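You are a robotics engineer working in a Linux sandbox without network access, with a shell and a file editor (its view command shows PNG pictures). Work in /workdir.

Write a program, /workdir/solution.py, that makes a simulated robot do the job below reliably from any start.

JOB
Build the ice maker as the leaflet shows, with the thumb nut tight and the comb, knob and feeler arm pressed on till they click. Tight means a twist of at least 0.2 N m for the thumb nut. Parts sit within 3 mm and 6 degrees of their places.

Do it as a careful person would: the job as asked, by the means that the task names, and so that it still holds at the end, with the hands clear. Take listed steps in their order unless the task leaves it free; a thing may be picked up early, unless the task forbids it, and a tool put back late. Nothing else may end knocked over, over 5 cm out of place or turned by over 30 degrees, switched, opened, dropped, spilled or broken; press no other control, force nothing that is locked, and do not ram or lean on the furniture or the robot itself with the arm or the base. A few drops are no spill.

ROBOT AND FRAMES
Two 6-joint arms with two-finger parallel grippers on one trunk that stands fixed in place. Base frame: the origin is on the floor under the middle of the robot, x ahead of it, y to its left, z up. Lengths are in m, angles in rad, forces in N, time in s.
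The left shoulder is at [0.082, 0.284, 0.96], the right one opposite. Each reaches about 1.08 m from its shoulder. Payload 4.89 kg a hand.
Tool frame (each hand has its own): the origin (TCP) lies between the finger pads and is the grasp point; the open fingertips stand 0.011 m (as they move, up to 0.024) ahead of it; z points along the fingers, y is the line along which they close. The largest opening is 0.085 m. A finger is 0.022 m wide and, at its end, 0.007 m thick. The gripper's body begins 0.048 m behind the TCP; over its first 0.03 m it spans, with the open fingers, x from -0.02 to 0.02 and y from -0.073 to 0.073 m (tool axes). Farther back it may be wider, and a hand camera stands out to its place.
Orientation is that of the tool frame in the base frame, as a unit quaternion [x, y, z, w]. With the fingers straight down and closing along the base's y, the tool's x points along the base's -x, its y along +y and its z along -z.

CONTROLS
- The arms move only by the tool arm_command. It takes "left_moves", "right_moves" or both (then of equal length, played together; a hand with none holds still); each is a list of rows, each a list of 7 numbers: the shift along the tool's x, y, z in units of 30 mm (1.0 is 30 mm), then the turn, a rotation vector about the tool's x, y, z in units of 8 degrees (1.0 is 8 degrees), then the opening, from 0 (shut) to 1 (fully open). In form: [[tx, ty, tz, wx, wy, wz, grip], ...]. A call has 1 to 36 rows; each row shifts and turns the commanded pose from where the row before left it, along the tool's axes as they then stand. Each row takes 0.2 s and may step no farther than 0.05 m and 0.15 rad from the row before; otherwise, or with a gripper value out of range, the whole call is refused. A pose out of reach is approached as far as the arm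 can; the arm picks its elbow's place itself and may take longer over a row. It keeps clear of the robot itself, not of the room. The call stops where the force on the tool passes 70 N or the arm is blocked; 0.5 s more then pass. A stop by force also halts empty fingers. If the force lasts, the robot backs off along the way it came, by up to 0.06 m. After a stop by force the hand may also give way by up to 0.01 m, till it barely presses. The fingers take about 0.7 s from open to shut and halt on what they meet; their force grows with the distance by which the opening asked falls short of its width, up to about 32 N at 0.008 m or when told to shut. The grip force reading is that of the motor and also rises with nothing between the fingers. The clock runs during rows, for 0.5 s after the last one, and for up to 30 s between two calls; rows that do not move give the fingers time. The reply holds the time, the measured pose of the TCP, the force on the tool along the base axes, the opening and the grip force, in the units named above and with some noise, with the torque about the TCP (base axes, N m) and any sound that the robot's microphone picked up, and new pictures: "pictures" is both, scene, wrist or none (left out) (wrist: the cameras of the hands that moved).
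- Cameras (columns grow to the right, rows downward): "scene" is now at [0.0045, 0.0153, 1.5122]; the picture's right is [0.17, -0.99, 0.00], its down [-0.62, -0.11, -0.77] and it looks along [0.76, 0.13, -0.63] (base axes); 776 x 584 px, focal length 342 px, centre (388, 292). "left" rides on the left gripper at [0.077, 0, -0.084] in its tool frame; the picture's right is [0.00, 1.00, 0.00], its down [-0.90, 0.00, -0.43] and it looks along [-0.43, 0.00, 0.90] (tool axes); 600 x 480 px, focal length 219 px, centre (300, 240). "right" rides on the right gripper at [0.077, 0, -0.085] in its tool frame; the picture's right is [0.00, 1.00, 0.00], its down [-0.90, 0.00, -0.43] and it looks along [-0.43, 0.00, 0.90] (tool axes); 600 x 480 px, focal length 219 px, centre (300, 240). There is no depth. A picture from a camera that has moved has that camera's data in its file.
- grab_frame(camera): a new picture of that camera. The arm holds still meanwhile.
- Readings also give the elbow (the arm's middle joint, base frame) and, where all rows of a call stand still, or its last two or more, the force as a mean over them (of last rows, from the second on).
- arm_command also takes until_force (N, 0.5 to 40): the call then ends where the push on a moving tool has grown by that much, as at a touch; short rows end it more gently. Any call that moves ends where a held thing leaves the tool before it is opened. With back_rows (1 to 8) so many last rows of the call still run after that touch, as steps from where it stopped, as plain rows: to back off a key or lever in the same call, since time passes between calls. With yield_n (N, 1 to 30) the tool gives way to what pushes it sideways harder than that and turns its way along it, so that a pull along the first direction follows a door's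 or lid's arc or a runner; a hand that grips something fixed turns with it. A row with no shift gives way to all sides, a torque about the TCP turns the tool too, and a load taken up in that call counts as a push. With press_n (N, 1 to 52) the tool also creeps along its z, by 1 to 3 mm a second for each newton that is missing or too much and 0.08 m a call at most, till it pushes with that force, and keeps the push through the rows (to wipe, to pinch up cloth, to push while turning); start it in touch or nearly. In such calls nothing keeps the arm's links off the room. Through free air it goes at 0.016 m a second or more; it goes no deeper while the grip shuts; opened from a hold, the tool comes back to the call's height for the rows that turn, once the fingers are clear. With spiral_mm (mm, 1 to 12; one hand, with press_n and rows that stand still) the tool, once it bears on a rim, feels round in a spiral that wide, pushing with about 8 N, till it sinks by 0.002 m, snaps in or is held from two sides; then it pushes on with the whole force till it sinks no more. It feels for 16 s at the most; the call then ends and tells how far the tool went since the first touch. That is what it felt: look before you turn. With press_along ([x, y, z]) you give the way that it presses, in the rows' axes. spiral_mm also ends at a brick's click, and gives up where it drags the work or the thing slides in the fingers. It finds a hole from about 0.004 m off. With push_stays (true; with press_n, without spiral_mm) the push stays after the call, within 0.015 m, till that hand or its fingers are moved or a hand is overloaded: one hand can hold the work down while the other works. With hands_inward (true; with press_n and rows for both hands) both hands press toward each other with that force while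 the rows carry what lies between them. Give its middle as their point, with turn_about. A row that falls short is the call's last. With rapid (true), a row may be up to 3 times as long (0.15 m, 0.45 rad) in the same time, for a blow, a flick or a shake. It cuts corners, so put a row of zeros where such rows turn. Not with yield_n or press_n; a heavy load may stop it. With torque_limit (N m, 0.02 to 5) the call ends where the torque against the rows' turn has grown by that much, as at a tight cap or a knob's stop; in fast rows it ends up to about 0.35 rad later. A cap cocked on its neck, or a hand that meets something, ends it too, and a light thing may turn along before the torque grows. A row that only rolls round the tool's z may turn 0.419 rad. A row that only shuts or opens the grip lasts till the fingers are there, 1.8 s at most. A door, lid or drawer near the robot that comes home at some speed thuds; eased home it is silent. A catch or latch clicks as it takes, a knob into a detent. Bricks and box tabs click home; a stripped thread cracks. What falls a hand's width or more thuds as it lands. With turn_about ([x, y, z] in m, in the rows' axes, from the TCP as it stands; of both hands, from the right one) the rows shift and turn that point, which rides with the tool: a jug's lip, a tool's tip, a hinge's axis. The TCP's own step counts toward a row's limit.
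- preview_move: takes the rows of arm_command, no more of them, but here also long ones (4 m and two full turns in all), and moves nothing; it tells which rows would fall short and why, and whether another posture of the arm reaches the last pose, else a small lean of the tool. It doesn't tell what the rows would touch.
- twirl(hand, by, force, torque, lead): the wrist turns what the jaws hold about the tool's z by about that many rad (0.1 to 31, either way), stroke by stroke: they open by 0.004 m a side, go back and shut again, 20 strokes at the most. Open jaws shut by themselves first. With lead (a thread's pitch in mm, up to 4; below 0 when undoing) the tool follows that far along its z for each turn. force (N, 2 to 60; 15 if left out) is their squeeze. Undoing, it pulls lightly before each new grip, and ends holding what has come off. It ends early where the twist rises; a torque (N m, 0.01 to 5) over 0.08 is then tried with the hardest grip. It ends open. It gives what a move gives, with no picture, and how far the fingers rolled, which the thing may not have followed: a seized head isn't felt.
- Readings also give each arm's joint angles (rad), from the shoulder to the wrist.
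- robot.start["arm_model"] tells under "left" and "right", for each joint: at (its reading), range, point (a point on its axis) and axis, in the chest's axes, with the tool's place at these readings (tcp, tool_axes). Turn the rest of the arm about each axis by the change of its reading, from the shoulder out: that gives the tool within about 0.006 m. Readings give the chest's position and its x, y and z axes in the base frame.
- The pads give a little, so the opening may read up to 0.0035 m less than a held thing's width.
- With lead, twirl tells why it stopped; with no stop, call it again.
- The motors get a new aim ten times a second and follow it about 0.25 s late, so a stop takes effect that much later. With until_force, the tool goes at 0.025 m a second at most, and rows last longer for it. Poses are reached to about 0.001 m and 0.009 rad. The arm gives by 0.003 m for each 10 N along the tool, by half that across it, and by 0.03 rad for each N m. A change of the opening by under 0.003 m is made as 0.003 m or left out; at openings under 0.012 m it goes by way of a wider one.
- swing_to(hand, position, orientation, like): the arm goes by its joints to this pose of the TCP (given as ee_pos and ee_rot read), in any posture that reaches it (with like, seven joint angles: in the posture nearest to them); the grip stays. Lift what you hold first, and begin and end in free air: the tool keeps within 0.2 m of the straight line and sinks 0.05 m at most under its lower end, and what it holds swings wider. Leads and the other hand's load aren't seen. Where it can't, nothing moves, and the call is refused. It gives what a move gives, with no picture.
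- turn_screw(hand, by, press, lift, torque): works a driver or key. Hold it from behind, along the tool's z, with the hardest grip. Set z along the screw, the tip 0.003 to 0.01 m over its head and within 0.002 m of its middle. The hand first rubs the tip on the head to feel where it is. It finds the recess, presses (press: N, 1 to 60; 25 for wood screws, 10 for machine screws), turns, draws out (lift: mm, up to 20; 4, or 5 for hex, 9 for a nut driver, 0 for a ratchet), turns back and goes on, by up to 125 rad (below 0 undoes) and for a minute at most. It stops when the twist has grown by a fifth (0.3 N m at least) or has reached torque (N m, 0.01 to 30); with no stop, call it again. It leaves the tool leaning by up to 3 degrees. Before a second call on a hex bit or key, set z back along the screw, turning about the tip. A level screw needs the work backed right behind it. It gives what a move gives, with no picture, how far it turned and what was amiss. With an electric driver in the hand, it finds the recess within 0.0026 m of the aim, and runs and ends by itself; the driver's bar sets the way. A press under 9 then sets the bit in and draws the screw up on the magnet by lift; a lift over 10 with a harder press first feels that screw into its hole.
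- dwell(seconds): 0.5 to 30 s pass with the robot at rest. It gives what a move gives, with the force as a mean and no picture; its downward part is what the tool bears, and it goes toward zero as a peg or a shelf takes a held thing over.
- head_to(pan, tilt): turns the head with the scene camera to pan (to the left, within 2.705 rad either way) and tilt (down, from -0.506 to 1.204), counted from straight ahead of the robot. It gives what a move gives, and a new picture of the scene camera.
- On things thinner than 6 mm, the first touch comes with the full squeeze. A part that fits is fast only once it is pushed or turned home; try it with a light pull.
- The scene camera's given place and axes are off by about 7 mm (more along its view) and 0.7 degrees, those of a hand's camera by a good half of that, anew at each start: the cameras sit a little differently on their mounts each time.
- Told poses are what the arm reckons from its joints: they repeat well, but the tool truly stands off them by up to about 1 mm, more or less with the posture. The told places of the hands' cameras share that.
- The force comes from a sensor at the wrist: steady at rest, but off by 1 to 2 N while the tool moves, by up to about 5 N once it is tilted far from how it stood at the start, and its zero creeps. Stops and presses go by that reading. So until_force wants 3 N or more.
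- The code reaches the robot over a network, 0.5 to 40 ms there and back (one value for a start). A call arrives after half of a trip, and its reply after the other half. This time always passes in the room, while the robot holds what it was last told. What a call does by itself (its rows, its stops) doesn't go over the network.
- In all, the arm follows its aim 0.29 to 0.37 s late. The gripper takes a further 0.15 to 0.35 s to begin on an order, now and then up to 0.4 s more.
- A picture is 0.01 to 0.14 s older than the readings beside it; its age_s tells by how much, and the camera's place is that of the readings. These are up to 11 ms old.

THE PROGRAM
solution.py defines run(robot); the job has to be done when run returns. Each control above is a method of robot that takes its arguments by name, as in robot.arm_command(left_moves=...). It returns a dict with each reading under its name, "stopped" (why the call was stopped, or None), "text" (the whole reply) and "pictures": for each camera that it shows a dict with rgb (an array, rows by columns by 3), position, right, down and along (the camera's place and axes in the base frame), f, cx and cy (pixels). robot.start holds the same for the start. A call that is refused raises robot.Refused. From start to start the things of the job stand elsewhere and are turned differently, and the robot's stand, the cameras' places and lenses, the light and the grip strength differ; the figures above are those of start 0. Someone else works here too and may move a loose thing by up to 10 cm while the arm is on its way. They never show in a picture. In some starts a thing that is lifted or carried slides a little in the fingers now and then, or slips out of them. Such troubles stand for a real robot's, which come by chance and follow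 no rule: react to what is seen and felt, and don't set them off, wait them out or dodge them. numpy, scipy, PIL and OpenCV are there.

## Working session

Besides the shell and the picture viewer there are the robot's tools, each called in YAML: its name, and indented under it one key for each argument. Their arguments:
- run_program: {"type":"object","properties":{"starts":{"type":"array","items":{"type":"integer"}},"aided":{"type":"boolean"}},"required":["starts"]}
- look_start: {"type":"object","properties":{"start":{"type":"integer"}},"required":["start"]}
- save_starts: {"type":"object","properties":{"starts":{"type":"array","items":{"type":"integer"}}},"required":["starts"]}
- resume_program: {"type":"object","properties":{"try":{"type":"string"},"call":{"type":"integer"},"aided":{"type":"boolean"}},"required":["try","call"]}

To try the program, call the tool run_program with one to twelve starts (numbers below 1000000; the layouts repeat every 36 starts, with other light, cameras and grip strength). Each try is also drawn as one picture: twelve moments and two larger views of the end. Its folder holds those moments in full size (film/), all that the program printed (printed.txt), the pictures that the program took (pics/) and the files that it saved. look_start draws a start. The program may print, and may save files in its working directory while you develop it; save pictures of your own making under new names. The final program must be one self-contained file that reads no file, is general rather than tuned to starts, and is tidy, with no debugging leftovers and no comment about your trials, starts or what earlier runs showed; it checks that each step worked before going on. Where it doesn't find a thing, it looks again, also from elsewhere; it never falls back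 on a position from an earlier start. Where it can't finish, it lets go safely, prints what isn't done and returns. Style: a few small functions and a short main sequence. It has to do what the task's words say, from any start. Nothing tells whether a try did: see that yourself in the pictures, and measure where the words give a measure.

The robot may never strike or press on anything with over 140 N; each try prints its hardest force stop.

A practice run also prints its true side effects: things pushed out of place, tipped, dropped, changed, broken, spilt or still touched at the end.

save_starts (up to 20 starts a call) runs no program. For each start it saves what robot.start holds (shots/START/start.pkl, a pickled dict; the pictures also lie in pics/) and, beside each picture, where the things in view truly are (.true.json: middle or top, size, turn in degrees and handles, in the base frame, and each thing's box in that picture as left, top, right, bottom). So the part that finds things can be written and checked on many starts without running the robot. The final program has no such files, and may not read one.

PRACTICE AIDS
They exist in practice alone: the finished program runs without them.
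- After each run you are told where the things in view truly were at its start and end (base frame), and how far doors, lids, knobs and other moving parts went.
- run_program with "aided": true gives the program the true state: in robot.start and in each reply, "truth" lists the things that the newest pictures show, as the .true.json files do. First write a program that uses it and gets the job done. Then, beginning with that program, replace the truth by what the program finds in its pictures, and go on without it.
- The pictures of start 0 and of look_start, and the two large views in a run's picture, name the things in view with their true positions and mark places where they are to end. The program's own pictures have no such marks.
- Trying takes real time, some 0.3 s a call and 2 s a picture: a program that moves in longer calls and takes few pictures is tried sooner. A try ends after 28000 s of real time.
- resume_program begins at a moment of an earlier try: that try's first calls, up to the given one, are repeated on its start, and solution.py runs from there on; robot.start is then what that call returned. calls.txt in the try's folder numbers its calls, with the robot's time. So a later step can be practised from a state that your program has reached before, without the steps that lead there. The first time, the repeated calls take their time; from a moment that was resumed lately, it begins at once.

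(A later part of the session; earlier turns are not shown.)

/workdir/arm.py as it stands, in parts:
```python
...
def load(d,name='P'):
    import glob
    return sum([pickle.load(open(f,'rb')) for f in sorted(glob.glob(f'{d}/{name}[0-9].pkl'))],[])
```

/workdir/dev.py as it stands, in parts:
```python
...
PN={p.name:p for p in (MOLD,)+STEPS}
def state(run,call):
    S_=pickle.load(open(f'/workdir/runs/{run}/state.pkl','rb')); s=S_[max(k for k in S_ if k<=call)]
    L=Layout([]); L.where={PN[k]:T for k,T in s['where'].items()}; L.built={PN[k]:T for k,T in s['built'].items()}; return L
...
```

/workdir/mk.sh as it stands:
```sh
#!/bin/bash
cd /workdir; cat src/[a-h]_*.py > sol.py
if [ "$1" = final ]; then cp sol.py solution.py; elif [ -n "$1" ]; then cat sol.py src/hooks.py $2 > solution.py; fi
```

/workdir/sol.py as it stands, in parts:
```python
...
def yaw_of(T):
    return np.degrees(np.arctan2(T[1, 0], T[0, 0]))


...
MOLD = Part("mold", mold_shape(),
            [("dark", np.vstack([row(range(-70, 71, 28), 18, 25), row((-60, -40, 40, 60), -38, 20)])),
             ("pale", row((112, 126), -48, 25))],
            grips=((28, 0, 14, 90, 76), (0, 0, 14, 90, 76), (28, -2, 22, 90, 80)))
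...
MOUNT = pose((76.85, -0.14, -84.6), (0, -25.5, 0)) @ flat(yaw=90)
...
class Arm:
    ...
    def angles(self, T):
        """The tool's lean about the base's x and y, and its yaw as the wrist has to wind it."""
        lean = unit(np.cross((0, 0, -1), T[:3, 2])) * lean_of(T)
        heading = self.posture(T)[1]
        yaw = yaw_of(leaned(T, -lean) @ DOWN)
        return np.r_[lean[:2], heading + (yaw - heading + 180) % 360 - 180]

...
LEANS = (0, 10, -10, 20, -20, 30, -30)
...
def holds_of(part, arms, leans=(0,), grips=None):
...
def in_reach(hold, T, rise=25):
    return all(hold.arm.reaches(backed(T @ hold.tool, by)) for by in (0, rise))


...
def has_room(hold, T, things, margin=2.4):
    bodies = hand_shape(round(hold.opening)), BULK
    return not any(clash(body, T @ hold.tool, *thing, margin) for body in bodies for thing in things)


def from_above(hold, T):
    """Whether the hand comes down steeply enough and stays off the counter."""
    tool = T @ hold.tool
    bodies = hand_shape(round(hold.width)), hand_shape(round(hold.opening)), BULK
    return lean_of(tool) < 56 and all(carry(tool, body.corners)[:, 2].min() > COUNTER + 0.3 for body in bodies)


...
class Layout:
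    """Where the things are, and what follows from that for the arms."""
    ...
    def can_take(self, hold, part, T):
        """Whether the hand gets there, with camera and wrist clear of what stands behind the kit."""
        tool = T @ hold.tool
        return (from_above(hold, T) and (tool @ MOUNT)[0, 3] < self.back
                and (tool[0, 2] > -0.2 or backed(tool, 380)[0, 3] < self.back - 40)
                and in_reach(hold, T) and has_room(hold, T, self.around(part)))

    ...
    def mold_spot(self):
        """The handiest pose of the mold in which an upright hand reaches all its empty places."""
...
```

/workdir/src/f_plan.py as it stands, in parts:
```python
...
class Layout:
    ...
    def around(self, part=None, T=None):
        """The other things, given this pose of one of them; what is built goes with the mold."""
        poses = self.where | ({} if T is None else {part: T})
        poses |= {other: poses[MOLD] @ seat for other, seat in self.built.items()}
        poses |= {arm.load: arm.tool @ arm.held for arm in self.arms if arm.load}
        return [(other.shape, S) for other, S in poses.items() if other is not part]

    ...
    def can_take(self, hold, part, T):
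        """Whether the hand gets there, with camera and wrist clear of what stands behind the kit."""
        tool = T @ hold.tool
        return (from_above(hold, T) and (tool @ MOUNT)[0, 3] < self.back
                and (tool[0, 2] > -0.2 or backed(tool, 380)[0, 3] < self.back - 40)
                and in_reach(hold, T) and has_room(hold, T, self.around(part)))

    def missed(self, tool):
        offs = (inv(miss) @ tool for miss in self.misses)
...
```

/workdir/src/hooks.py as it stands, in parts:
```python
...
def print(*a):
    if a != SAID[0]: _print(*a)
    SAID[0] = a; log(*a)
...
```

```bash
cd /workdir && ./lg 033_start27 150 | grep -n -i "trouble\|FAILED\|DROP\|sight mold\|==put_in\|==hunt" | tail -70
```

```text
270:Trouble: the left arm did not get through.
275:==put_in 565 head cover
281:Trouble: the head cover has slipped out of the fingers.
283:==hunt 578 head cover [ 760.59  -80.96 1061.57  -70.74  -69.71   68.11]
288:==put_in 596 head cover
309: sight mold 0.69 d [29.03 19.21 -0.13  0.03  0.13 -2.1 ] [804.31 105.2  884.94   0.06   0.06 -92.2 ]
311: sight mold 0.6 d [-0.08 -0.22  0.06  0.02 -0.03 -0.06] [804.1  105.29 885.     0.06   0.02 -92.26]
313: sight mold 0.59 d [ 0.27  0.01 -0.05 -0.03  0.01  0.07] [804.09 105.02 884.96   0.04   0.05 -92.2 ]
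315: sight mold 0.66 d [-0.11  0.13  0.14 -0.02 -0.06 -0.06] [804.22 105.12 885.1   -0.02   0.02 -92.25]
317:==put_in 657 thumb nut
318:Trouble: the mold is out of reach.
320:==put_in 659 thumb nut
321:Trouble: the mold is out of reach.
323:==put_in 661 thumb nut
324:Trouble: the mold is out of reach.
326:==put_in 663 thumb nut
327:Trouble: the mold is out of reach.
329:==put_in 665 thumb nut
330:Trouble: the mold is out of reach.
332:==put_in 667 thumb nut
333:Trouble: the mold is out of reach.
335:==put_in 669 thumb nut
336:Trouble: the mold is out of reach.
338:==put_in 671 thumb nut
339:Trouble: the mold is out of reach.
341:==put_in 673 thumb nut
342:Trouble: the mold is out of reach.
344:==put_in 675 thumb nut
345:Trouble: the mold is out of reach.
347:==put_in 677 thumb nut
348:Trouble: the mold is out of reach.
350:==put_in 679 thumb nut
351:Trouble: the mold is out of reach.
352:FAILED thumb nut the mold is out of reach
353:FAILED thumb nut the mold is out of reach
355:==put_in 681 size knob
356:Trouble: the mold is out of reach.
358:==put_in 683 size knob
359:Trouble: the mold is out of reach.
361:==put_in 685 size knob
362:Trouble: the mold is out of reach.
364:==put_in 687 size knob
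365:Trouble: the mold is out of reach.
367:==put_in 689 size knob
368:Trouble: the mold is out of reach.
370:==put_in 691 size knob
371:Trouble: the mold is out of reach.
373:==put_in 693 size knob
374:Trouble: the mold is out of reach.
376:==put_in 695 size knob
377:Trouble: the mold is out of reach.
379:==put_in 697 size knob
380:Trouble: the mold is out of reach.
382:==put_in 699 size knob
383:Trouble: the mold is out of reach.
385:==put_in 701 size knob
386:Trouble: the mold is out of reach.
388:==put_in 703 size knob
389:Trouble: the mold is out of reach.
390:FAILED size knob the mold is out of reach
391:FAILED size knob the mold is out of reach
393:==put_in 705 feeler arm
395: sight mold 0.61 d [ 1.48 -0.41 -0.04  0.03  0.01  0.02] [803.75 103.65 885.06   0.01   0.01 -92.24]
396: sight mold 0.6 d [-1.04 -0.31 -0.07 -0.01  0.    0.05] [803.49 104.7  884.99   0.     0.02 -92.19]
397: sight mold 0.6 d [ 0.86 -0.2   0.14 -0.16  0.08 -0.29] [784.06 104.09 885.     0.    -0.01 -92.56]
403: sight mold 0.6 d [-1.   -0.25 -0.02 -0.04  0.01 -0.1 ] [783.85 105.1  884.98  -0.02   0.04 -92.66]
405: sight mold 0.64 d [ 0.27 -0.28 -0.09  0.01 -0.02  0.12] [783.56 104.84 884.89  -0.03   0.02 -92.53]
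407: sight mold 0.6 d [ 0.12  0.23 -0.03  0.    0.02 -0.1 ] [783.79 104.71 884.86  -0.01   0.03 -92.63]
410: sight mold 0.55 d [ 0.02  0.63 -0.16  0.01 -0.07  0.01] [784.42 104.67 884.71  -0.06  -0.03 -92.62]
412: sight mold 0.57 d [ 0.25 -0.56  0.    0.01 -0.02 -0.07] [783.85 104.44 884.71  -0.08  -0.05 -92.68]
```

```bash
cd /workdir && ./lg 033_start27 190 | sed -n '283,317p;393,400p'; cat > m1.py <<'E'
from dev import *
class R: start=pickle.load(open('shots/27/start.pkl','rb'))
arms=[Arm(R,s) for s in ('left','right')]
S_=pickle.load(open('runs/033_start27/state.pkl','rb')); s=S_[657]
L=Layout(arms); L.where={PN[k]:T for k,T in s['where'].items()}; L.built={PN[k]:T for k,T in s['built'].items()}; L.area=ConvexHull(s['area']); L.back=s['back']
print({p.name:np.r_[T[:3,3],yaw_of(T)].round() for p,T in L.where.items()},[p.name for p in L.built],L.back)
M=L.mold_spot(); print(M[:3,3])
for h in holds_of(MOLD,arms,LEANS):
    T=L.where[MOLD]; tool=T@h.tool
    print(h.arm.side,h.tool[:3,3].round(),h.arm.angles(tool).round(),from_above(h,T),(tool@MOUNT)[0,3].round(),in_reach(h,T),[p.name for p in (*L.where,*L.built) if p is not MOLD and not has_room(h,T,[(p.shape,L.where[p] if p in L.where else T@L.built[p])])], L.can_take(h,MOLD,M))
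E
python m1.py
```

```text
==hunt 578 head cover [ 760.59  -80.96 1061.57  -70.74  -69.71   68.11]
 detect head cover 11 (array([711.79, -86.59, 937.27, -71.18,  66.13, -66.26]), 90)
 in_seat head cover 0.01 3
 detect head cover 8 (array([711.77, -86.49, 937.24,  67.34,  72.16,  72.14]), 90)
  TRUTH head cover [0.731, -0.085, 0.937] tilt 90 | found (array([732., -85., 937.]), 90)
==put_in 596 head cover
==shift 596 head cover [785.15 134.27 885.06  -0.06  -0.02 -90.1 ]
==pick 596 head cover ('right', 265, array([  0.  ,  45.91,  22.  ,  69.28,  69.28, -69.28]))
 sight head cover 0.7 d [-0.04 -0.03  0.1  -0.04  0.2   0.  ] [711.88 -86.52 937.21  67.21  72.28  72.31]
 sight head cover 0.69 d [-0.01  0.04  0.03 -0.    0.15 -0.  ] [711.91 -86.53 937.25  67.13  72.39  72.42]
==set_down 609 right [758.66 -87.6  937.02  57.36 -85.23 -85.3 ]
 held head cover 0.79 d [-0.37 -0.01  0.39 -0.04 -0.09  0.08] [ 757.56  -88.43 1036.54   56.94  -85.7   -85.21]
 lowered head cover 0.12 [-0.05  0.12 -0.17  0.16 -0.3  -0.19]
==shift 616 head cover [785.15 134.27 885.06  -0.06  -0.02 -90.1 ]
==pick 616 head cover ('right', 265, array([  0.  ,  43.36,  29.01,  97.52, -97.52,  45.48]))
 sight head cover 0.81 d [-0.1  -0.11 -1.92  0.03 -0.24 -0.01] [760.48 -88.23 936.91  57.24 -85.42 -85.46]
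 sight head cover 0.8 d [-0.53  0.07 -0.12  0.    0.65 -0.01] [760.79 -87.79 936.98  57.64 -84.96 -85.01]
==set_down 623 right [ 740.   -100.    885.      0.      0.    157.84]
 held head cover 0.87 d [-0.01 -0.09 -0.55  0.22  0.06 -0.24] [ 740.07 -100.32 1015.46   -0.73    0.01  158.43]
 lowered head cover -0.03 [-0.17  0.26 -0.03 -0.23  0.13 -0.18]
==pick 634 head cover ('right', 0, array([  -0.  ,   -0.  ,   42.91, -127.28,  127.28,    0.  ]))
 sight head cover 0.96 d [-0.02  0.59  0.08  0.02 -0.   -0.21] [ 739.79 -100.55  885.08    0.      0.02  157.63]
 sight head cover 0.94 d [0.04 0.26 0.05 0.01 0.   0.01] [ 739.66 -100.78  885.13    0.      0.04  157.64]
==insert 642 right
 held head cover 0.85 d [ 0.2   0.02 -0.05  0.05 -0.05  0.03] [785.26  18.13 984.45  -0.15  -0.28 -90.04]
 detect mold 1 (array([804.31, 105.2 , 884.94,   0.06,   0.06, -92.2 ]), 0)
 sight mold 0.69 d [29.03 19.21 -0.13  0.03  0.13 -2.1 ] [804.31 105.2  884.94   0.06   0.06 -92.2 ]
 held head cover 0.86 d [ 0.05 -0.02  0.    0.05 -0.12  0.05] [799.28 -10.56 985.25   0.17   0.03 -92.45]
 sight mold 0.6 d [-0.08 -0.22  0.06  0.02 -0.03 -0.06] [804.1  105.29 885.     0.06   0.02 -92.26]
 held head cover 0.87 d [ 0.    0.    0.03  0.03 -0.03 -0.01] [799.59 -10.77 973.62   0.17  -0.03 -92.4 ]
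 sight mold 0.59 d [ 0.27  0.01 -0.05 -0.03  0.01  0.07] [804.09 105.02 884.96   0.04   0.05 -92.2 ]
 lowered head cover -0.22 [-0.55  0.4  -0.22  0.36  0.16 -0.16]
 sight mold 0.66 d [-0.11  0.13  0.14 -0.02 -0.06 -0.06] [804.22 105.12 885.1   -0.02   0.02 -92.25]
 in_seat head cover 0.9 1
==put_in 657 thumb nut
==put_in 705 feeler arm
==pick 705 mold ('left', 150, array([  28.  ,   -2.  ,   34.77, -180.  ,    0.  ,    0.  ]))
 sight mold 0.61 d [ 1.48 -0.41 -0.04  0.03  0.01  0.02] [803.75 103.65 885.06   0.01   0.01 -92.24]
 sight mold 0.6 d [-1.04 -0.31 -0.07 -0.01  0.    0.05] [803.49 104.7  884.99   0.     0.02 -92.19]
 sight mold 0.6 d [ 0.86 -0.2   0.14 -0.16  0.08 -0.29] [784.06 104.09 885.     0.    -0.01 -92.56]
==pick 718 feeler arm ('left', 0, array([-29.  ,   0.  ,  26.19,   0.  , 180.  ,  -0.  ]))
 sight feeler arm 0.82 d [ 0.51 -0.31 -0.01  0.   -0.02 -0.  ] [673.59  91.5  884.99   0.    -0.    31.59]
 sight feeler arm 0.67 d [ 0.34  0.36  0.04 -0.    0.    0.1 ] [673.68  91.99 885.03  -0.    -0.    31.69]
{'mold': array([804., 105., 885., -92.]), 'feeler arm': array([673.,  91., 885.,  32.]), 'thumb nut': array([685., -70., 885.,   8.]), 'size knob': array([866., -43., 885., -14.])} ['ejector rake', 'stripper comb', 'thermostat', 'head cover'] 884.0455281196931
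[764.22 115.12 885.1 ]
left [28. -0. 28.] [-0.  0. 88.] True 800.0 True ['stripper comb'] False
left [26.  0. 30.] [-10.   0.  88.] True 801.0 True ['stripper comb'] False
left [23.  0. 30.] [-20.   1.  88.] True 802.0 True ['ejector rake', 'stripper comb'] False
left [21.  0. 31.] [-30.   1.  88.] True 803.0 True ['ejector rake', 'stripper comb'] False
left [28.  0. 28.] [ -0.   0. -92.] True 806.0 True ['stripper comb'] False
left [26.  0. 30.] [-10.   0. -92.] True 807.0 True ['stripper comb'] False
left [23.  0. 30.] [-20.   1. -92.] True 807.0 True ['ejector rake', 'stripper comb'] False
left [21.  0. 31.] [-30.   1. -92.] True 808.0 True ['ejector rake', 'stripper comb'] False
left [ 0. -0. 28.] [-0.  0. 88.] True 801.0 True ['stripper comb'] False
left [-2.  0. 30.] [-10.   0.  88.] True 802.0 True ['stripper comb'] False
left [ 2. -0. 30.] [10. -0. 88.] True 801.0 True ['stripper comb'] False
left [-5.  0. 30.] [-20.   1.  88.] True 803.0 True ['stripper comb'] False
left [ 5. -0. 30.] [20. -1. 88.] True 800.0 True ['stripper comb'] False
left [-0.  0. 28.] [ -0.   0. -92.] True 807.0 True ['stripper comb'] False
left [ 2. -0. 30.] [ 10.  -0. -92.] True 806.0 True ['stripper comb'] False
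left [-2.  0. 30.] [-10.   0. -92.] True 808.0 True ['stripper comb'] False
left [ 5. -0. 30.] [ 20.  -1. -92.] True 806.0 True ['stripper comb'] False
left [-5.  0. 30.] [-20.   1. -92.] True 808.0 True ['stripper comb'] False
left [28. -2. 35.] [-0.  0. 88.] True 798.0 True [] False
left [26. -2. 36.] [-10.   0.  88.] True 799.0 True [] False
left [24. -2. 37.] [-20.   1.  88.] True 800.0 True [] False
left [22. -2. 38.] [-30.   1.  88.] True 801.0 True [] False
left [28. -2. 35.] [ -0.   0. -92.] True 804.0 True [] False
left [26. -2. 36.] [-10.   0. -92.] True 805.0 True [] False
left [24. -2. 37.] [-20.   1. -92.] True 805.0 True [] False
left [22. -2. 38.] [-30.   1. -92.] True 806.0 True [] False
right [28. -0. 28.] [-0.  0. 88.] True 800.0 False ['stripper comb'] False
right [26.  0. 30.] [-10.   0.  88.] True 801.0 False ['stripper comb'] False
right [23.  0. 30.] [-20.   1.  88.] True 802.0 False ['ejector rake', 'stripper comb'] False
right [21.  0. 31.] [-30.   1.  88.] True 803.0 False ['ejector rake', 'stripper comb'] False
right [28.  0. 28.] [ -0.   0. -92.] True 806.0 False ['stripper comb'] False
right [26.  0. 30.] [-10.   0. -92.] True 807.0 False ['stripper comb'] False
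right [23.  0. 30.] [-20.   1. -92.] True 807.0 False ['ejector rake', 'stripper comb'] False
right [21.  0. 31.] [-30.   1. -92.] True 808.0 False ['ejector rake', 'stripper comb'] False
right [ 0. -0. 28.] [-0.  0. 88.] True 801.0 False ['stripper comb'] False
right [-2.  0. 30.] [-10.   0.  88.] True 802.0 False ['stripper comb'] False
right [ 2. -0. 30.] [10. -0. 88.] True 801.0 True ['stripper comb'] False
right [-5.  0. 30.] [-20.   1.  88.] True 803.0 False ['stripper comb'] False
right [ 5. -0. 30.] [20. -1. 88.] True 800.0 True ['stripper comb'] False
right [-0.  0. 28.] [ -0.   0. -92.] True 807.0 False ['stripper comb'] False
right [ 2. -0. 30.] [ 10.  -0. -92.] True 806.0 True ['stripper comb'] False
right [-2.  0. 30.] [-10.   0. -92.] True 808.0 False ['stripper comb'] False
right [ 5. -0. 30.] [ 20.  -1. -92.] True 806.0 True ['stripper comb'] False
right [-5.  0. 30.] [-20.   1. -92.] True 808.0 False ['stripper comb'] False
right [28. -2. 35.] [-0.  0. 88.] True 798.0 False [] False
right [26. -2. 36.] [-10.   0.  88.] True 799.0 False [] False
right [24. -2. 37.] [-20.   1.  88.] True 800.0 False [] False
right [22. -2. 38.] [-30.   1.  88.] True 801.0 False [] False
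right [28. -2. 35.] [ -0.   0. -92.] True 804.0 False [] False
right [26. -2. 36.] [-10.   0. -92.] True 805.0 False [] False
right [24. -2. 37.] [-20.   1. -92.] True 805.0 False [] False
right [22. -2. 38.] [-30.   1. -92.] True 806.0 False [] False
```

```bash
cd /workdir && cat ed.py && python - <<'E'
import re
p='src/f_plan.py'; s=open(p).read()
s=s.replace("has_room(hold, T, self.around(part)))\n\n    def missed","has_room(hold, T, self.around(part, T)))\n\n    def missed")
open(p,'w').write(s)
E
grep -n "self.around(part, T)" src/f_plan.py; ./mk.sh dev empty.py; python m1.py | grep "\[\]" | head -4; cat empty.py
```

```text
def sub(fn,a,b):
    fn='/workdir/src/'+fn; s=open(fn).read(); assert s.count(a)==1,(fn,a,s.count(a)); open(fn,'w').write(s.replace(a,b))
def cut(fn,a,b,new):
    fn='/workdir/src/'+fn; s=open(fn).read(); i=s.index(a); j=s.index(b,i) if b else len(s); open(fn,'w').write(s[:i]+new+s[j:])
135:                and in_reach(hold, T) and has_room(hold, T, self.around(part, T)))
left [28. -2. 35.] [-0.  0. 88.] True 798.0 True [] True
left [26. -2. 36.] [-10.   0.  88.] True 799.0 True [] True
left [24. -2. 37.] [-20.   1.  88.] True 800.0 True [] True
left [22. -2. 38.] [-30.   1.  88.] True 801.0 True [] True
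```

run_program:
  starts: [116,117,118,119,120,121]

```text
start 116: the program ran to its end; ended at 882 s after 368 calls; force stops 0; side effects: none; picture: runs/036_start116/film.png
truly, at the start (base frame, m): ejector rake middle [0.672, 0.21, 0.9], turned 131.0 degrees; fill cup middle [0.85, 0.38, 0.908], turned 168.0 degrees; mold thermostat middle [0.903, 0.294, 0.893], turned -95.0 degrees; drive module middle [0.795, -0.14, 0.91], turned -6.0 degrees; head cover middle [0.8, -0.274, 0.905], turned -86.0 degrees; stripper comb middle [0.729, 0.529, 0.893], turned 123.0 degrees; thumb nut middle [0.709, 0.064, 0.893], turned -124.0 degrees; size knob middle [0.692, 0.0, 0.892], turned 39.0 degrees; feeler arm middle [0.675, -0.106, 0.894], turned 40.0 degrees
truly, at the end (base frame, m): ejector rake middle [0.803, 0.039, 0.934], turned -88.0 degrees; fill cup middle [0.8, 0.14, 0.928], turned -88.0 degrees; head cover middle [0.805, -0.07, 0.931], turned -88.0 degrees; stripper comb middle [0.776, 0.044, 0.922], turned -88.0 degrees; thumb nut middle [0.844, -0.07, 0.96], turned -129.0 degrees; size knob middle [0.798, -0.074, 0.959], turned 44.0 degrees; feeler arm middle [0.736, 0.013, 0.92], turned -88.0 degrees; bread roll middle [0.92, 0.51, 0.908]
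truly, parts that move: sandwich press switch turns from -7 (shut) to 7 (open) degrees: -7 at the start, -7 to -7 on the way, -7 at the end; relay drawer slides from 0 (shut) to 110 (open) mm: 0 at the start, 0 to 0 on the way, 0 at the end; door switch drawer slides from 0 (shut) to 110 (open) mm: 0 at the start, 0 to 0 on the way, 0 at the end; union drawer slides from 0 (shut) to 110 (open) mm: 0 at the start, 0 to 0 on the way, 0 at the end; overload drawer slides from 0 (shut) to 110 (open) mm: -0 at the start, -0 to -0 on the way, -0 at the end; o-ring drawer slides from 0 (shut) to 110 (open) mm: 0 at the start, 0 to 0 on the way, 0 at the end
Trouble: the feeler arm has slipped out of the fingers.

start 117: the program ran to its end; ended at 721 s after 313 calls; force stops 0; side effects: none; picture: runs/036_start117/film.png
truly, at the start (base frame, m): ejector rake middle [0.673, 0.253, 0.9], turned -91.0 degrees; fill cup middle [0.782, 0.272, 0.908], turned 27.0 degrees; mold thermostat middle [0.897, 0.378, 0.893], turned 135.0 degrees; drive module middle [0.827, -0.15, 0.91], turned -72.0 degrees; head cover middle [0.736, -0.308, 0.905], turned -89.0 degrees; stripper comb middle [0.706, 0.483, 0.893], turned 134.0 degrees; thumb nut middle [0.896, -0.133, 0.893], turned 56.0 degrees; size knob middle [0.674, -0.086, 0.892], turned -143.0 degrees; feeler arm middle [0.717, 0.053, 0.894], turned -82.0 degrees; ice mold middle [0.824, 0.07, 0.926], turned -90.0 degrees
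truly, at the end (base frame, m): ejector rake middle [0.828, 0.077, 0.934], turned -105.0 degrees; fill cup middle [0.854, 0.174, 0.928], turned -105.0 degrees; head cover middle [0.799, -0.028, 0.931], turned -105.0 degrees; stripper comb middle [0.804, 0.09, 0.922], turned -105.0 degrees; thumb nut middle [0.836, -0.039, 0.96], turned 34.0 degrees; size knob middle [0.791, -0.03, 0.959], turned -145.0 degrees; feeler arm middle [0.757, 0.071, 0.92], turned -105.0 degrees; bread roll middle [0.92, 0.51, 0.908]
truly, parts that move: sandwich press switch turns from -7 (shut) to 7 (open) degrees: -7 at the start, -7 to -7 on the way, -7 at the end; relay drawer slides from 0 (shut) to 110 (open) mm: 0 at the start, 0 to 0 on the way, 0 at the end; door switch drawer slides from 0 (shut) to 110 (open) mm: 0 at the start, 0 to 0 on the way, 0 at the end; union drawer slides from 0 (shut) to 110 (open) mm: 0 at the start, 0 to 0 on the way, 0 at the end; overload drawer slides from 0 (shut) to 110 (open) mm: -0 at the start, -0 to -0 on the way, -0 at the end; o-ring drawer slides from 0 (shut) to 110 (open) mm: 0 at the start, 0 to 0 on the way, 0 at the end

start 118: the program ran to its end; ended at 676 s after 288 calls; force stops 0; side effects: none; picture: runs/036_start118/film.png
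truly, at the start (base frame, m): ejector rake middle [0.668, 0.387, 0.9], turned -105.0 degrees; fill cup middle [0.691, 0.147, 0.908], turned 167.0 degrees; mold thermostat middle [0.686, 0.254, 0.893], turned 177.0 degrees; drive module middle [0.835, -0.127, 0.91], turned 23.0 degrees; head cover middle [0.755, -0.243, 0.905], turned -90.0 degrees; stripper comb middle [0.846, 0.339, 0.893], turned 133.0 degrees; thumb nut middle [0.706, -0.167, 0.893], turned -83.0 degrees; size knob middle [0.752, -0.123, 0.892], turned -12.0 degrees; feeler arm middle [0.696, -0.009, 0.894], turned -93.0 degrees; ice mold middle [0.824, 0.07, 0.926], turned -90.0 degrees
truly, at the end (base frame, m): ejector rake middle [0.804, 0.071, 0.934], turned -94.0 degrees; fill cup middle [0.811, 0.172, 0.928], turned -94.0 degrees; mold thermostat middle [0.76, -0.036, 0.919], turned 86.0 degrees; drive module middle [0.8, -0.037, 0.936], turned -94.0 degrees; head cover middle [0.796, -0.038, 0.931], turned -94.0 degrees; stripper comb middle [0.778, 0.079, 0.922], turned -94.0 degrees; thumb nut middle [0.834, -0.041, 0.96], turned -91.0 degrees; size knob middle [0.788, -0.041, 0.959], turned 5.0 degrees; feeler arm middle [0.735, 0.052, 0.92], turned -94.0 degrees; bread roll middle [0.92, 0.51, 0.908]
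truly, parts that move: sandwich press switch turns from -7 (shut) to 7 (open) degrees: -7 at the start, -7 to -7 on the way, -7 at the end; relay drawer slides from 0 (shut) to 110 (open) mm: 0 at the start, 0 to 0 on the way, 0 at the end; door switch drawer slides from 0 (shut) to 110 (open) mm: 0 at the start, 0 to 0 on the way, 0 at the end; union drawer slides from 0 (shut) to 110 (open) mm: 0 at the start, 0 to 0 on the way, 0 at the end; overload drawer slides from 0 (shut) to 110 (open) mm: -0 at the start, -0 to -0 on the way, -0 at the end

start 119: the program ran to its end; ended at 644 s after 265 calls; force stops 0; side effects: none; picture: runs/036_start119/film.png
truly, at the start (base frame, m): ejector rake middle [0.674, 0.254, 0.9], turned -72.0 degrees; fill cup middle [0.888, 0.176, 0.908], turned 1.0 degrees; mold thermostat middle [0.7, 0.073, 0.893], turned -34.0 degrees; drive module middle [0.931, -0.273, 0.91], turned -56.0 degrees; head cover middle [0.789, -0.389, 0.905], turned -72.0 degrees; stripper comb middle [0.802, 0.23, 0.893], turned 101.0 degrees; thumb nut middle [0.837, -0.229, 0.893], turned 145.0 degrees; size knob middle [0.71, 0.017, 0.892], turned -142.0 degrees; feeler arm middle [0.662, -0.011, 0.894], turned -92.0 degrees
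truly, at the end (base frame, m): ejector rake middle [0.834, -0.009, 0.934], turned -95.0 degrees; fill cup middle [0.842, 0.092, 0.928], turned -95.0 degrees; mold thermostat middle [0.789, -0.115, 0.919], turned -95.0 degrees; drive module middle [0.829, -0.117, 0.936], turned -94.0 degrees; head cover middle [0.824, -0.118, 0.931], turned -94.0 degrees; stripper comb middle [0.808, 0.0, 0.922], turned -95.0 degrees; thumb nut middle [0.863, -0.121, 0.96], turned 131.0 degrees; size knob middle [0.817, -0.12, 0.959], turned -153.0 degrees; feeler arm middle [0.765, -0.027, 0.92], turned -95.0 degrees; bread roll middle [0.92, 0.41, 0.908]
truly, parts that move: sandwich press switch turns from -7 (shut) to 7 (open) degrees: -7 at the start, -7 to -7 on the way, -7 at the end; relay drawer slides from 0 (shut) to 110 (open) mm: 0 at the start, 0 to 0 on the way, 0 at the end; door switch drawer slides from 0 (shut) to 110 (open) mm: 0 at the start, 0 to 0 on the way, 0 at the end; union drawer slides from 0 (shut) to 110 (open) mm: 0 at the start, 0 to 0 on the way, 0 at the end

start 120: the program ran to its end; ended at 703 s after 295 calls; force stops 0; side effects: none; picture: runs/036_start120/film.png
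truly, at the start (base frame, m): ejector rake middle [0.684, 0.348, 0.9], turned -111.0 degrees; fill cup middle [0.688, 0.136, 0.908], turned -161.0 degrees; mold thermostat middle [0.861, 0.277, 0.893], turned -54.0 degrees; drive module middle [0.856, -0.158, 0.91], turned -93.0 degrees; head cover middle [0.756, -0.242, 0.905], turned -61.0 degrees; stripper comb middle [0.786, 0.484, 0.893], turned -98.0 degrees; thumb nut middle [0.921, -0.022, 0.893], turned 94.0 degrees; size knob middle [0.755, -0.131, 0.892], turned 99.0 degrees; feeler arm middle [0.69, -0.009, 0.894], turned 58.0 degrees
truly, at the end (base frame, m): ejector rake middle [0.802, 0.049, 0.934], turned -89.0 degrees; fill cup middle [0.8, 0.15, 0.928], turned -88.0 degrees; head cover middle [0.804, -0.061, 0.931], turned -89.0 degrees; stripper comb middle [0.776, 0.054, 0.922], turned -89.0 degrees; thumb nut middle [0.843, -0.06, 0.96], turned 77.0 degrees; size knob middle [0.796, -0.064, 0.959], turned 37.0 degrees; feeler arm middle [0.736, 0.023, 0.92], turned -89.0 degrees; bread roll middle [0.92, 0.51, 0.908]
truly, parts that move: sandwich press switch turns from -7 (shut) to 7 (open) degrees: -7 at the start, -7 to -7 on the way, -7 at the end; relay drawer slides from 0 (shut) to 110 (open) mm: 0 at the start, 0 to 0 on the way, 0 at the end; door switch drawer slides from 0 (shut) to 110 (open) mm: 0 at the start, 0 to 0 on the way, 0 at the end; union drawer slides from 0 (shut) to 110 (open) mm: 0 at the start, 0 to 0 on the way, 0 at the end; overload drawer slides from 0 (shut) to 110 (open) mm: -0 at the start, -0 to -0 on the way, -0 at the end; o-ring drawer slides from 0 (shut) to 110 (open) mm: 0 at the start, 0 to 0 on the way, 0 at the end
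Trouble: the head cover has been moved.

start 121: the program ran to its end; ended at 716 s after 327 calls; force stops 0; side effects: none; picture: runs/036_start121/film.png
truly, at the start (base frame, m): ejector rake middle [0.67, 0.268, 0.9], turned -122.0 degrees; fill cup middle [0.717, 0.117, 0.908], turned -173.0 degrees; mold thermostat middle [0.907, 0.148, 0.893], turned -105.0 degrees; drive module middle [0.681, -0.19, 0.91], turned 95.0 degrees; head cover middle [0.709, -0.398, 0.905], turned -121.0 degrees; stripper comb middle [0.818, 0.222, 0.893], turned 170.0 degrees; thumb nut middle [0.799, -0.194, 0.893], turned -33.0 degrees; size knob middle [0.818, -0.239, 0.892], turned 80.0 degrees; feeler arm middle [0.688, -0.005, 0.894], turned -110.0 degrees; ice mold middle [0.824, -0.03, 0.926], turned -90.0 degrees
truly, at the end (base frame, m): ejector rake middle [0.811, -0.022, 0.934], turned -87.0 degrees; fill cup middle [0.806, 0.079, 0.928], turned -87.0 degrees; mold thermostat middle [0.78, -0.133, 0.919], turned -87.0 degrees; head cover middle [0.815, -0.132, 0.931], turned -87.0 degrees; stripper comb middle [0.784, -0.017, 0.922], turned -87.0 degrees; thumb nut middle [0.854, -0.13, 0.96], turned 26.0 degrees; size knob middle [0.808, -0.135, 0.959], turned 79.0 degrees; feeler arm middle [0.745, -0.049, 0.92], turned -88.0 degrees; bread roll middle [0.92, 0.41, 0.908]
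truly, parts that move: sandwich press switch turns from -7 (shut) to 7 (open) degrees: -7 at the start, -7 to -7 on the way, -7 at the end; relay drawer slides from 0 (shut) to 110 (open) mm: 0 at the start, 0 to 0 on the way, 0 at the end; door switch drawer slides from 0 (shut) to 110 (open) mm: 0 at the start, 0 to 0 on the way, 0 at the end; union drawer slides from 0 (shut) to 110 (open) mm: 0 at the start, 0 to 0 on the way, 0 at the end
Trouble: the size knob has been moved.
```

```bash
cd /workdir && ./lg 036_start117 150 | grep -n "sight mold\|==\(put_in\|press\|tighten\|hunt\)\|lowered\|in_seat" | cut -c1-150
```

```text
12:==put_in 14 ejector rake
19: lowered feeler arm -0.2 [-0.71 -0.33 -0.2   0.2   0.37  0.18]
21: sight mold 0.78 d [ 0.28  0.05  0.11  0.16 -0.17 -0.1 ] [835.64  85.36 884.43   0.05   0.08 -89.87]
22: sight mold 0.8 d [ 0.29 -0.03 -0.07 -0.01  0.04  0.01] [835.61  85.07 884.35   0.07   0.12 -89.87]
23: sight mold 0.72 d [-0.5   0.01  0.63 -0.06 -0.1   0.08] [795.86  76.52 883.59   0.64   0.35 -89.59]
31: sight mold 0.76 d [ 0.27  0.06  1.1  -0.21 -0.49  0.04] [795.92  76.24 884.69   0.09   0.12 -89.55]
33: sight mold 0.76 d [ 0.19 -0.08 -0.07  0.05 -0.05  0.03] [795.84  76.05 884.61   0.08   0.04 -89.52]
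34: lowered ejector rake -0.82 [-0.26  0.12 -0.82 -0.06 -0.09 -0.03]
35: sight mold 0.79 d [ 0.03  0.21 -0.22 -0.07 -0.01 -0.05] [796.05  76.02 884.39   0.01   0.09 -89.57]
36: in_seat ejector rake 0.65 1
37:==put_in 66 fill cup
44: sight mold 0.6 d [-0.29  0.01  0.46  0.03 -0.08 -0.03] [796.05  76.31 884.85  -0.03  -0.   -89.6 ]
46: sight mold 0.64 d [ 0.45 -0.26  0.11  0.01 -0.02 -0.07] [795.8   75.85 884.96  -0.03  -0.03 -89.67]
47: lowered fill cup -0.94 [ 0.2  -0.27 -0.94  0.01 -0.09 -0.14]
48: sight mold 0.68 d [-0.04  0.43 -0.18  0.01  0.02  0.11] [796.22  75.9  884.77  -0.01  -0.02 -89.57]
49: in_seat fill cup 0.84 1
50:==put_in 84 stripper comb
56: sight mold 0.73 d [-0.32 -0.3  -0.25 -0.03  0.09 -0.09] [795.92  76.22 884.52   0.04   0.07 -89.66]
58: sight mold 0.74 d [ 0.17 -0.08 -0.05  0.01 -0.04 -0.05] [795.84  76.05 884.47   0.02   0.04 -89.71]
59: lowered stripper comb 0.38 [-0.09  0.26  0.38  0.11 -0.03 -0.02]
60: sight mold 0.74 d [-0.09  0.28 -0.1  -0.03  0.03  0.09] [796.12  76.15 884.37   0.02   0.08 -89.62]
61: in_seat stripper comb 0.92 1
62:==press 106 stripper comb
63: sight mold 0.15 d [ 0.06 -0.3  -0.09  0.   -0.   -0.01] [795.82  76.09 884.29   0.02   0.08 -89.62]
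64: lowered None 1.54 [-0.03 -0.07 -1.54 -0.4  -0.27  0.03]
65: sight mold 0.15 d [ 0.02  0.12  0.14  0.01  0.01 -0.  ] [795.94  76.07 884.43   0.03   0.08 -89.63]
66: in_seat stripper comb 0.92 1
67:==put_in 118 thermostat
75: sight mold 0.15 d [ 0.23 -0.39 -0.09 -0.01 -0.14  0.02] [795.56  75.84 884.33  -0.08  -0.02 -89.6 ]
77: sight mold 0.6 d [-0.2  -0.9   0.11 -0.03  0.09  0.21] [794.65  76.03 884.44  -0.04   0.08 -89.39]
78: lowered thermostat 0.12 [ 0.25 -0.1   0.12  0.12 -0.19 -0.  ]
79: sight mold 0.15 d [ 0.06  0.67 -0.2   0.02 -0.07 -0.19] [795.33  75.98 884.24  -0.08   0.01 -89.59]
80: in_seat thermostat 0.54 1
81:==put_in 135 drive module
88: lowered feeler arm -0.26 [-0.39 -0.19 -0.26  0.05 -0.07 -0.28]
94: sight mold 0.79 d [ 0.09 -0.18  0.7   0.09  0.09 -0.1 ] [795.15  75.88 884.94   0.06   0.01 -89.69]
96: sight mold 0.75 d [ 0.21 -0.28  0.01 -0.02  0.    0.05] [794.87  75.67 884.95   0.05   0.02 -89.64]
97: lowered drive module 0.68 [ 0.38  0.21  0.68  0.17 -0.23  0.15]
98: sight mold 0.78 d [ 0.18  0.06  0.06  0.03  0.02 -0.02] [794.93  75.49 885.01   0.08   0.01 -89.66]
99: in_seat drive module 0.76 1
100:==put_in 174 head cover
106: sight mold 0.83 d [-0.25  0.24 -0.04 -0.01 -0.01  0.01] [795.17  75.74 884.97   0.07   0.01 -89.65]
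108: sight mold 0.83 d [-0.02 -0.04  0.16 -0.01  0.03 -0.02] [795.13  75.77 885.13   0.09   0.04 -89.67]
109: lowered head cover -0.52 [-0.69 -0.34 -0.52  0.07  0.19  0.11]
110: sight mold 0.65 d [-0.25  0.   -0.29 -0.03 -0.09  0.03] [795.13  76.02 884.84  -0.01  -0.   -89.65]
111: in_seat head cover 0.85 1
112:==put_in 192 thumb nut
118: sight mold 0.63 d [ 0.35 -0.2   0.13 -0.01  0.02 -0.01] [794.93  75.67 884.97   0.     0.02 -89.66]
120: sight mold 0.65 d [-0.2   0.02 -0.08 -0.01 -0.02  0.04] [794.95  75.87 884.89  -0.02   0.01 -89.62]
121: lowered thumb nut 5.88 [ 0.28 -0.27  5.88 -0.24 -0.2   0.08]
122: sight mold 0.66 d [ 0.2   0.07  0.14  0.    0.04 -0.05] [795.02  75.67 885.03   0.01   0.04 -89.66]
123: in_seat thumb nut 0.85 1
124:==tighten 218 thumb nut
125: sight mold 0.65 d [-0.18  0.26  0.08  0.01  0.01 -0.02] [795.29  75.85 885.11   0.02   0.04 -89.68]
126: sight mold 0.51 d [-0.13 -0.9  -0.05  0.02 -0.    0.42] [ 828.26   82.36  885.07    0.04    0.03 -105.87]
127:==put_in 237 size knob
133: sight mold 0.6 d [ 0.14 -0.12  0.05  0.02 -0.01  0.07] [ 828.11   82.26  885.13    0.04    0.01 -105.79]
135: sight mold 0.59 d [-0.22 -0.13  0.   -0.   -0.01 -0.01] [ 828.04   82.51  885.13    0.04    0.   -105.8 ]
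136: lowered size knob 0.91 [-0.27 -0.09  0.91 -0.17  0.28 -0.  ]
137: sight mold 0.59 d [ 0.3   0.2  -0.05 -0.    0.02 -0.04] [ 828.15   82.16  885.08    0.05    0.02 -105.84]
138: in_seat size knob 0.79 1
139:==press 255 size knob
140: sight mold 0.53 d [ 0.13  0.05 -0.11 -0.01 -0.03 -0.01] [ 828.16   82.02  884.97    0.01    0.01 -105.85]
141: lowered None 2.01 [ 0.01 -0.21 -2.01 -0.21 -0.02  0.25]
142: sight mold 0.53 d [-0.64  0.04  0.02 -0.01  0.04  0.03] [ 828.38   82.63  884.99    0.04    0.04 -105.82]
143: in_seat size knob 0.76 1
144:==put_in 272 feeler arm
150: sight mold 0.65 d [-0.1  -0.32 -0.15 -0.01 -0.01  0.24] [ 828.1    82.82  884.84    0.02    0.05 -105.58]
152: sight mold 0.13 d [ 0.31 -0.13 -0.15 -0.05  0.01  0.01] [ 827.89   82.55  884.69    0.      0.1  -105.57]
153: lowered feeler arm 9.18 [ 0.05  0.42  9.18 -0.29  0.05  0.11]
155: sight mold 0.66 d [-1.48  1.31  0.17  0.05  0.03  0.95] [ 829.55   83.63  884.87    0.06    0.08 -104.62]
156: in_seat feeler arm 0.54 1
157:==press 296 feeler arm
158: sight mold 0.6 d [-0.13  0.37 -0.19  0.02 -0.06 -0.19] [ 829.94   83.66  884.68    0.02    0.01 -104.81]
159: lowered None 2.31 [ 0.23 -0.32 -2.31  0.1  -0.24 -0.11]
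160: sight mold 0.61 d [ 0.13  0.01  0.   -0.02 -0.   -0.05] [ 829.91   83.54  884.68    0.01    0.02 -104.86]
161: in_seat feeler arm 0.71 1
```

```bash
cd /workdir && ./lg 036_start116 170 | grep -n -A32 "slipped"
```

```text
18:Trouble: the feeler arm has slipped out of the fingers.
19-==free_hands 23
20-==hunt 27 feeler arm [731.15 -74.41 985.     0.09   0.02  29.55]
21- detect feeler arm 30 (array([766.24, -38.91, 885.47,   0.02,  -0.05,  36.26]), 0)
22- in_seat feeler arm 0.29 3
23- detect feeler arm 47 (array([766.19, -39.06, 885.99,  -0.01,  -0.  ,  36.3 ]), 0)
24-==put_in 46 ejector rake
25-==shift 46 thumb nut [805.65  55.92 884.36   0.08   0.53 -89.92]
26-==pick 46 thumb nut ('left', 0, array([ -0.  ,  -0.  ,  27.48, -23.49, 178.46,   0.  ]))
27- sight thumb nut 0.87 d [ 0.63 -0.39  0.23 -0.01 -0.    0.  ] [709.58  64.53 885.     0.     0.    -8.05]
28- sight thumb nut 0.8 d [-0.2  -0.28 -0.01  0.   -0.   -0.  ] [709.34  64.28 884.99   0.     0.    -8.05]
29-==set_down 54 left [700.    60.   885.     0.     0.    -8.05]
30- held thumb nut 0.86 d [-0.19 -0.03 -0.09 -0.01  0.04 -0.  ] [699.51  60.3  985.09   0.1   -0.14  -8.1 ]
31- lowered thumb nut -0.11 [ 0.06  0.12 -0.11  0.12 -0.07 -0.07]
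32-==shift 61 feeler arm [805.65  55.92 884.36   0.08   0.53 -89.92]
33-==pick 61 feeler arm ('right', 0, array([-29.  ,   0.  ,  26.19,   0.  , 180.  ,  -0.  ]))
34- sight feeler arm 0.9 d [-0.16  0.12  0.04 -0.   -0.01  0.01] [765.99 -39.06 885.04   0.    -0.01  36.31]
35- sight feeler arm 0.86 d [ 0.56  0.11  0.13  0.   -0.01  0.13] [766.38 -38.64 885.17   0.01  -0.02  36.44]
36-==set_down 69 right [ 718.87 -132.91  885.      0.      0.    -53.7 ]
37- held feeler arm 0.75 d [-0.19 -0.11 -1.29 -0.03  1.17 -0.06] [ 718.29 -132.86  985.7     0.45    1.32  -53.67]
38- lowered feeler arm 0.72 [-0.31  0.22  0.72 -0.27  0.91  0.01]
39-==pick 81 mold ('left', 0, array([ 28.  ,   0.  ,  28.17,   0.  , 180.  ,  -0.  ]))
40- sight mold 0.81 d [ 0.3  -0.04  0.69  0.33 -0.21  0.01] [835.62  85.62 885.05   0.18   0.11 -89.92]
41- sight mold 0.82 d [ 0.15  0.28  0.09 -0.01 -0.06  0.01] [835.9   85.48 885.14   0.12   0.07 -89.9 ]
42- sight mold 0.79 d [-1.4   0.38  1.95  0.34 -0.15 -0.02] [806.74  57.43 885.01   0.14   0.12 -89.86]
43-==pick 93 ejector rake ('left', 0, array([   0. ,   -0. ,   26.8, -180. ,    0. ,    0. ]))
44- detect ejector rake 2 (array([676.61, 206.29, 885.19,  -0.04,  -0.06, 130.56]), 0)
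45- sight ejector rake 0.61 d [ 0.26 -0.08  0.7  -0.12  0.12 -0.08] [676.62 206.26 885.07  -0.01  -0.02 130.55]
46- detect ejector rake 3 (array([676.52, 205.76, 885.33,  -0.02,  -0.05, 130.61]), 0)
47- sight ejector rake 0.69 d [-0.37  0.42  0.09  0.   -0.    0.07] [676.54 205.71 885.17  -0.01  -0.01 130.61]
48-==insert 101 left
49- held ejector rake 0.82 d [-0.12 -0.01 -0.29 -0.24  0.14  0.04] [807.14  57.63 985.49  -0.25   0.29 -90.14]
50- sight mold 0.78 d [ 0.11  0.09 -0.09 -0.02 -0.07  0.  ] [806.83  57.32 884.92   0.08   0.08 -89.86]
```

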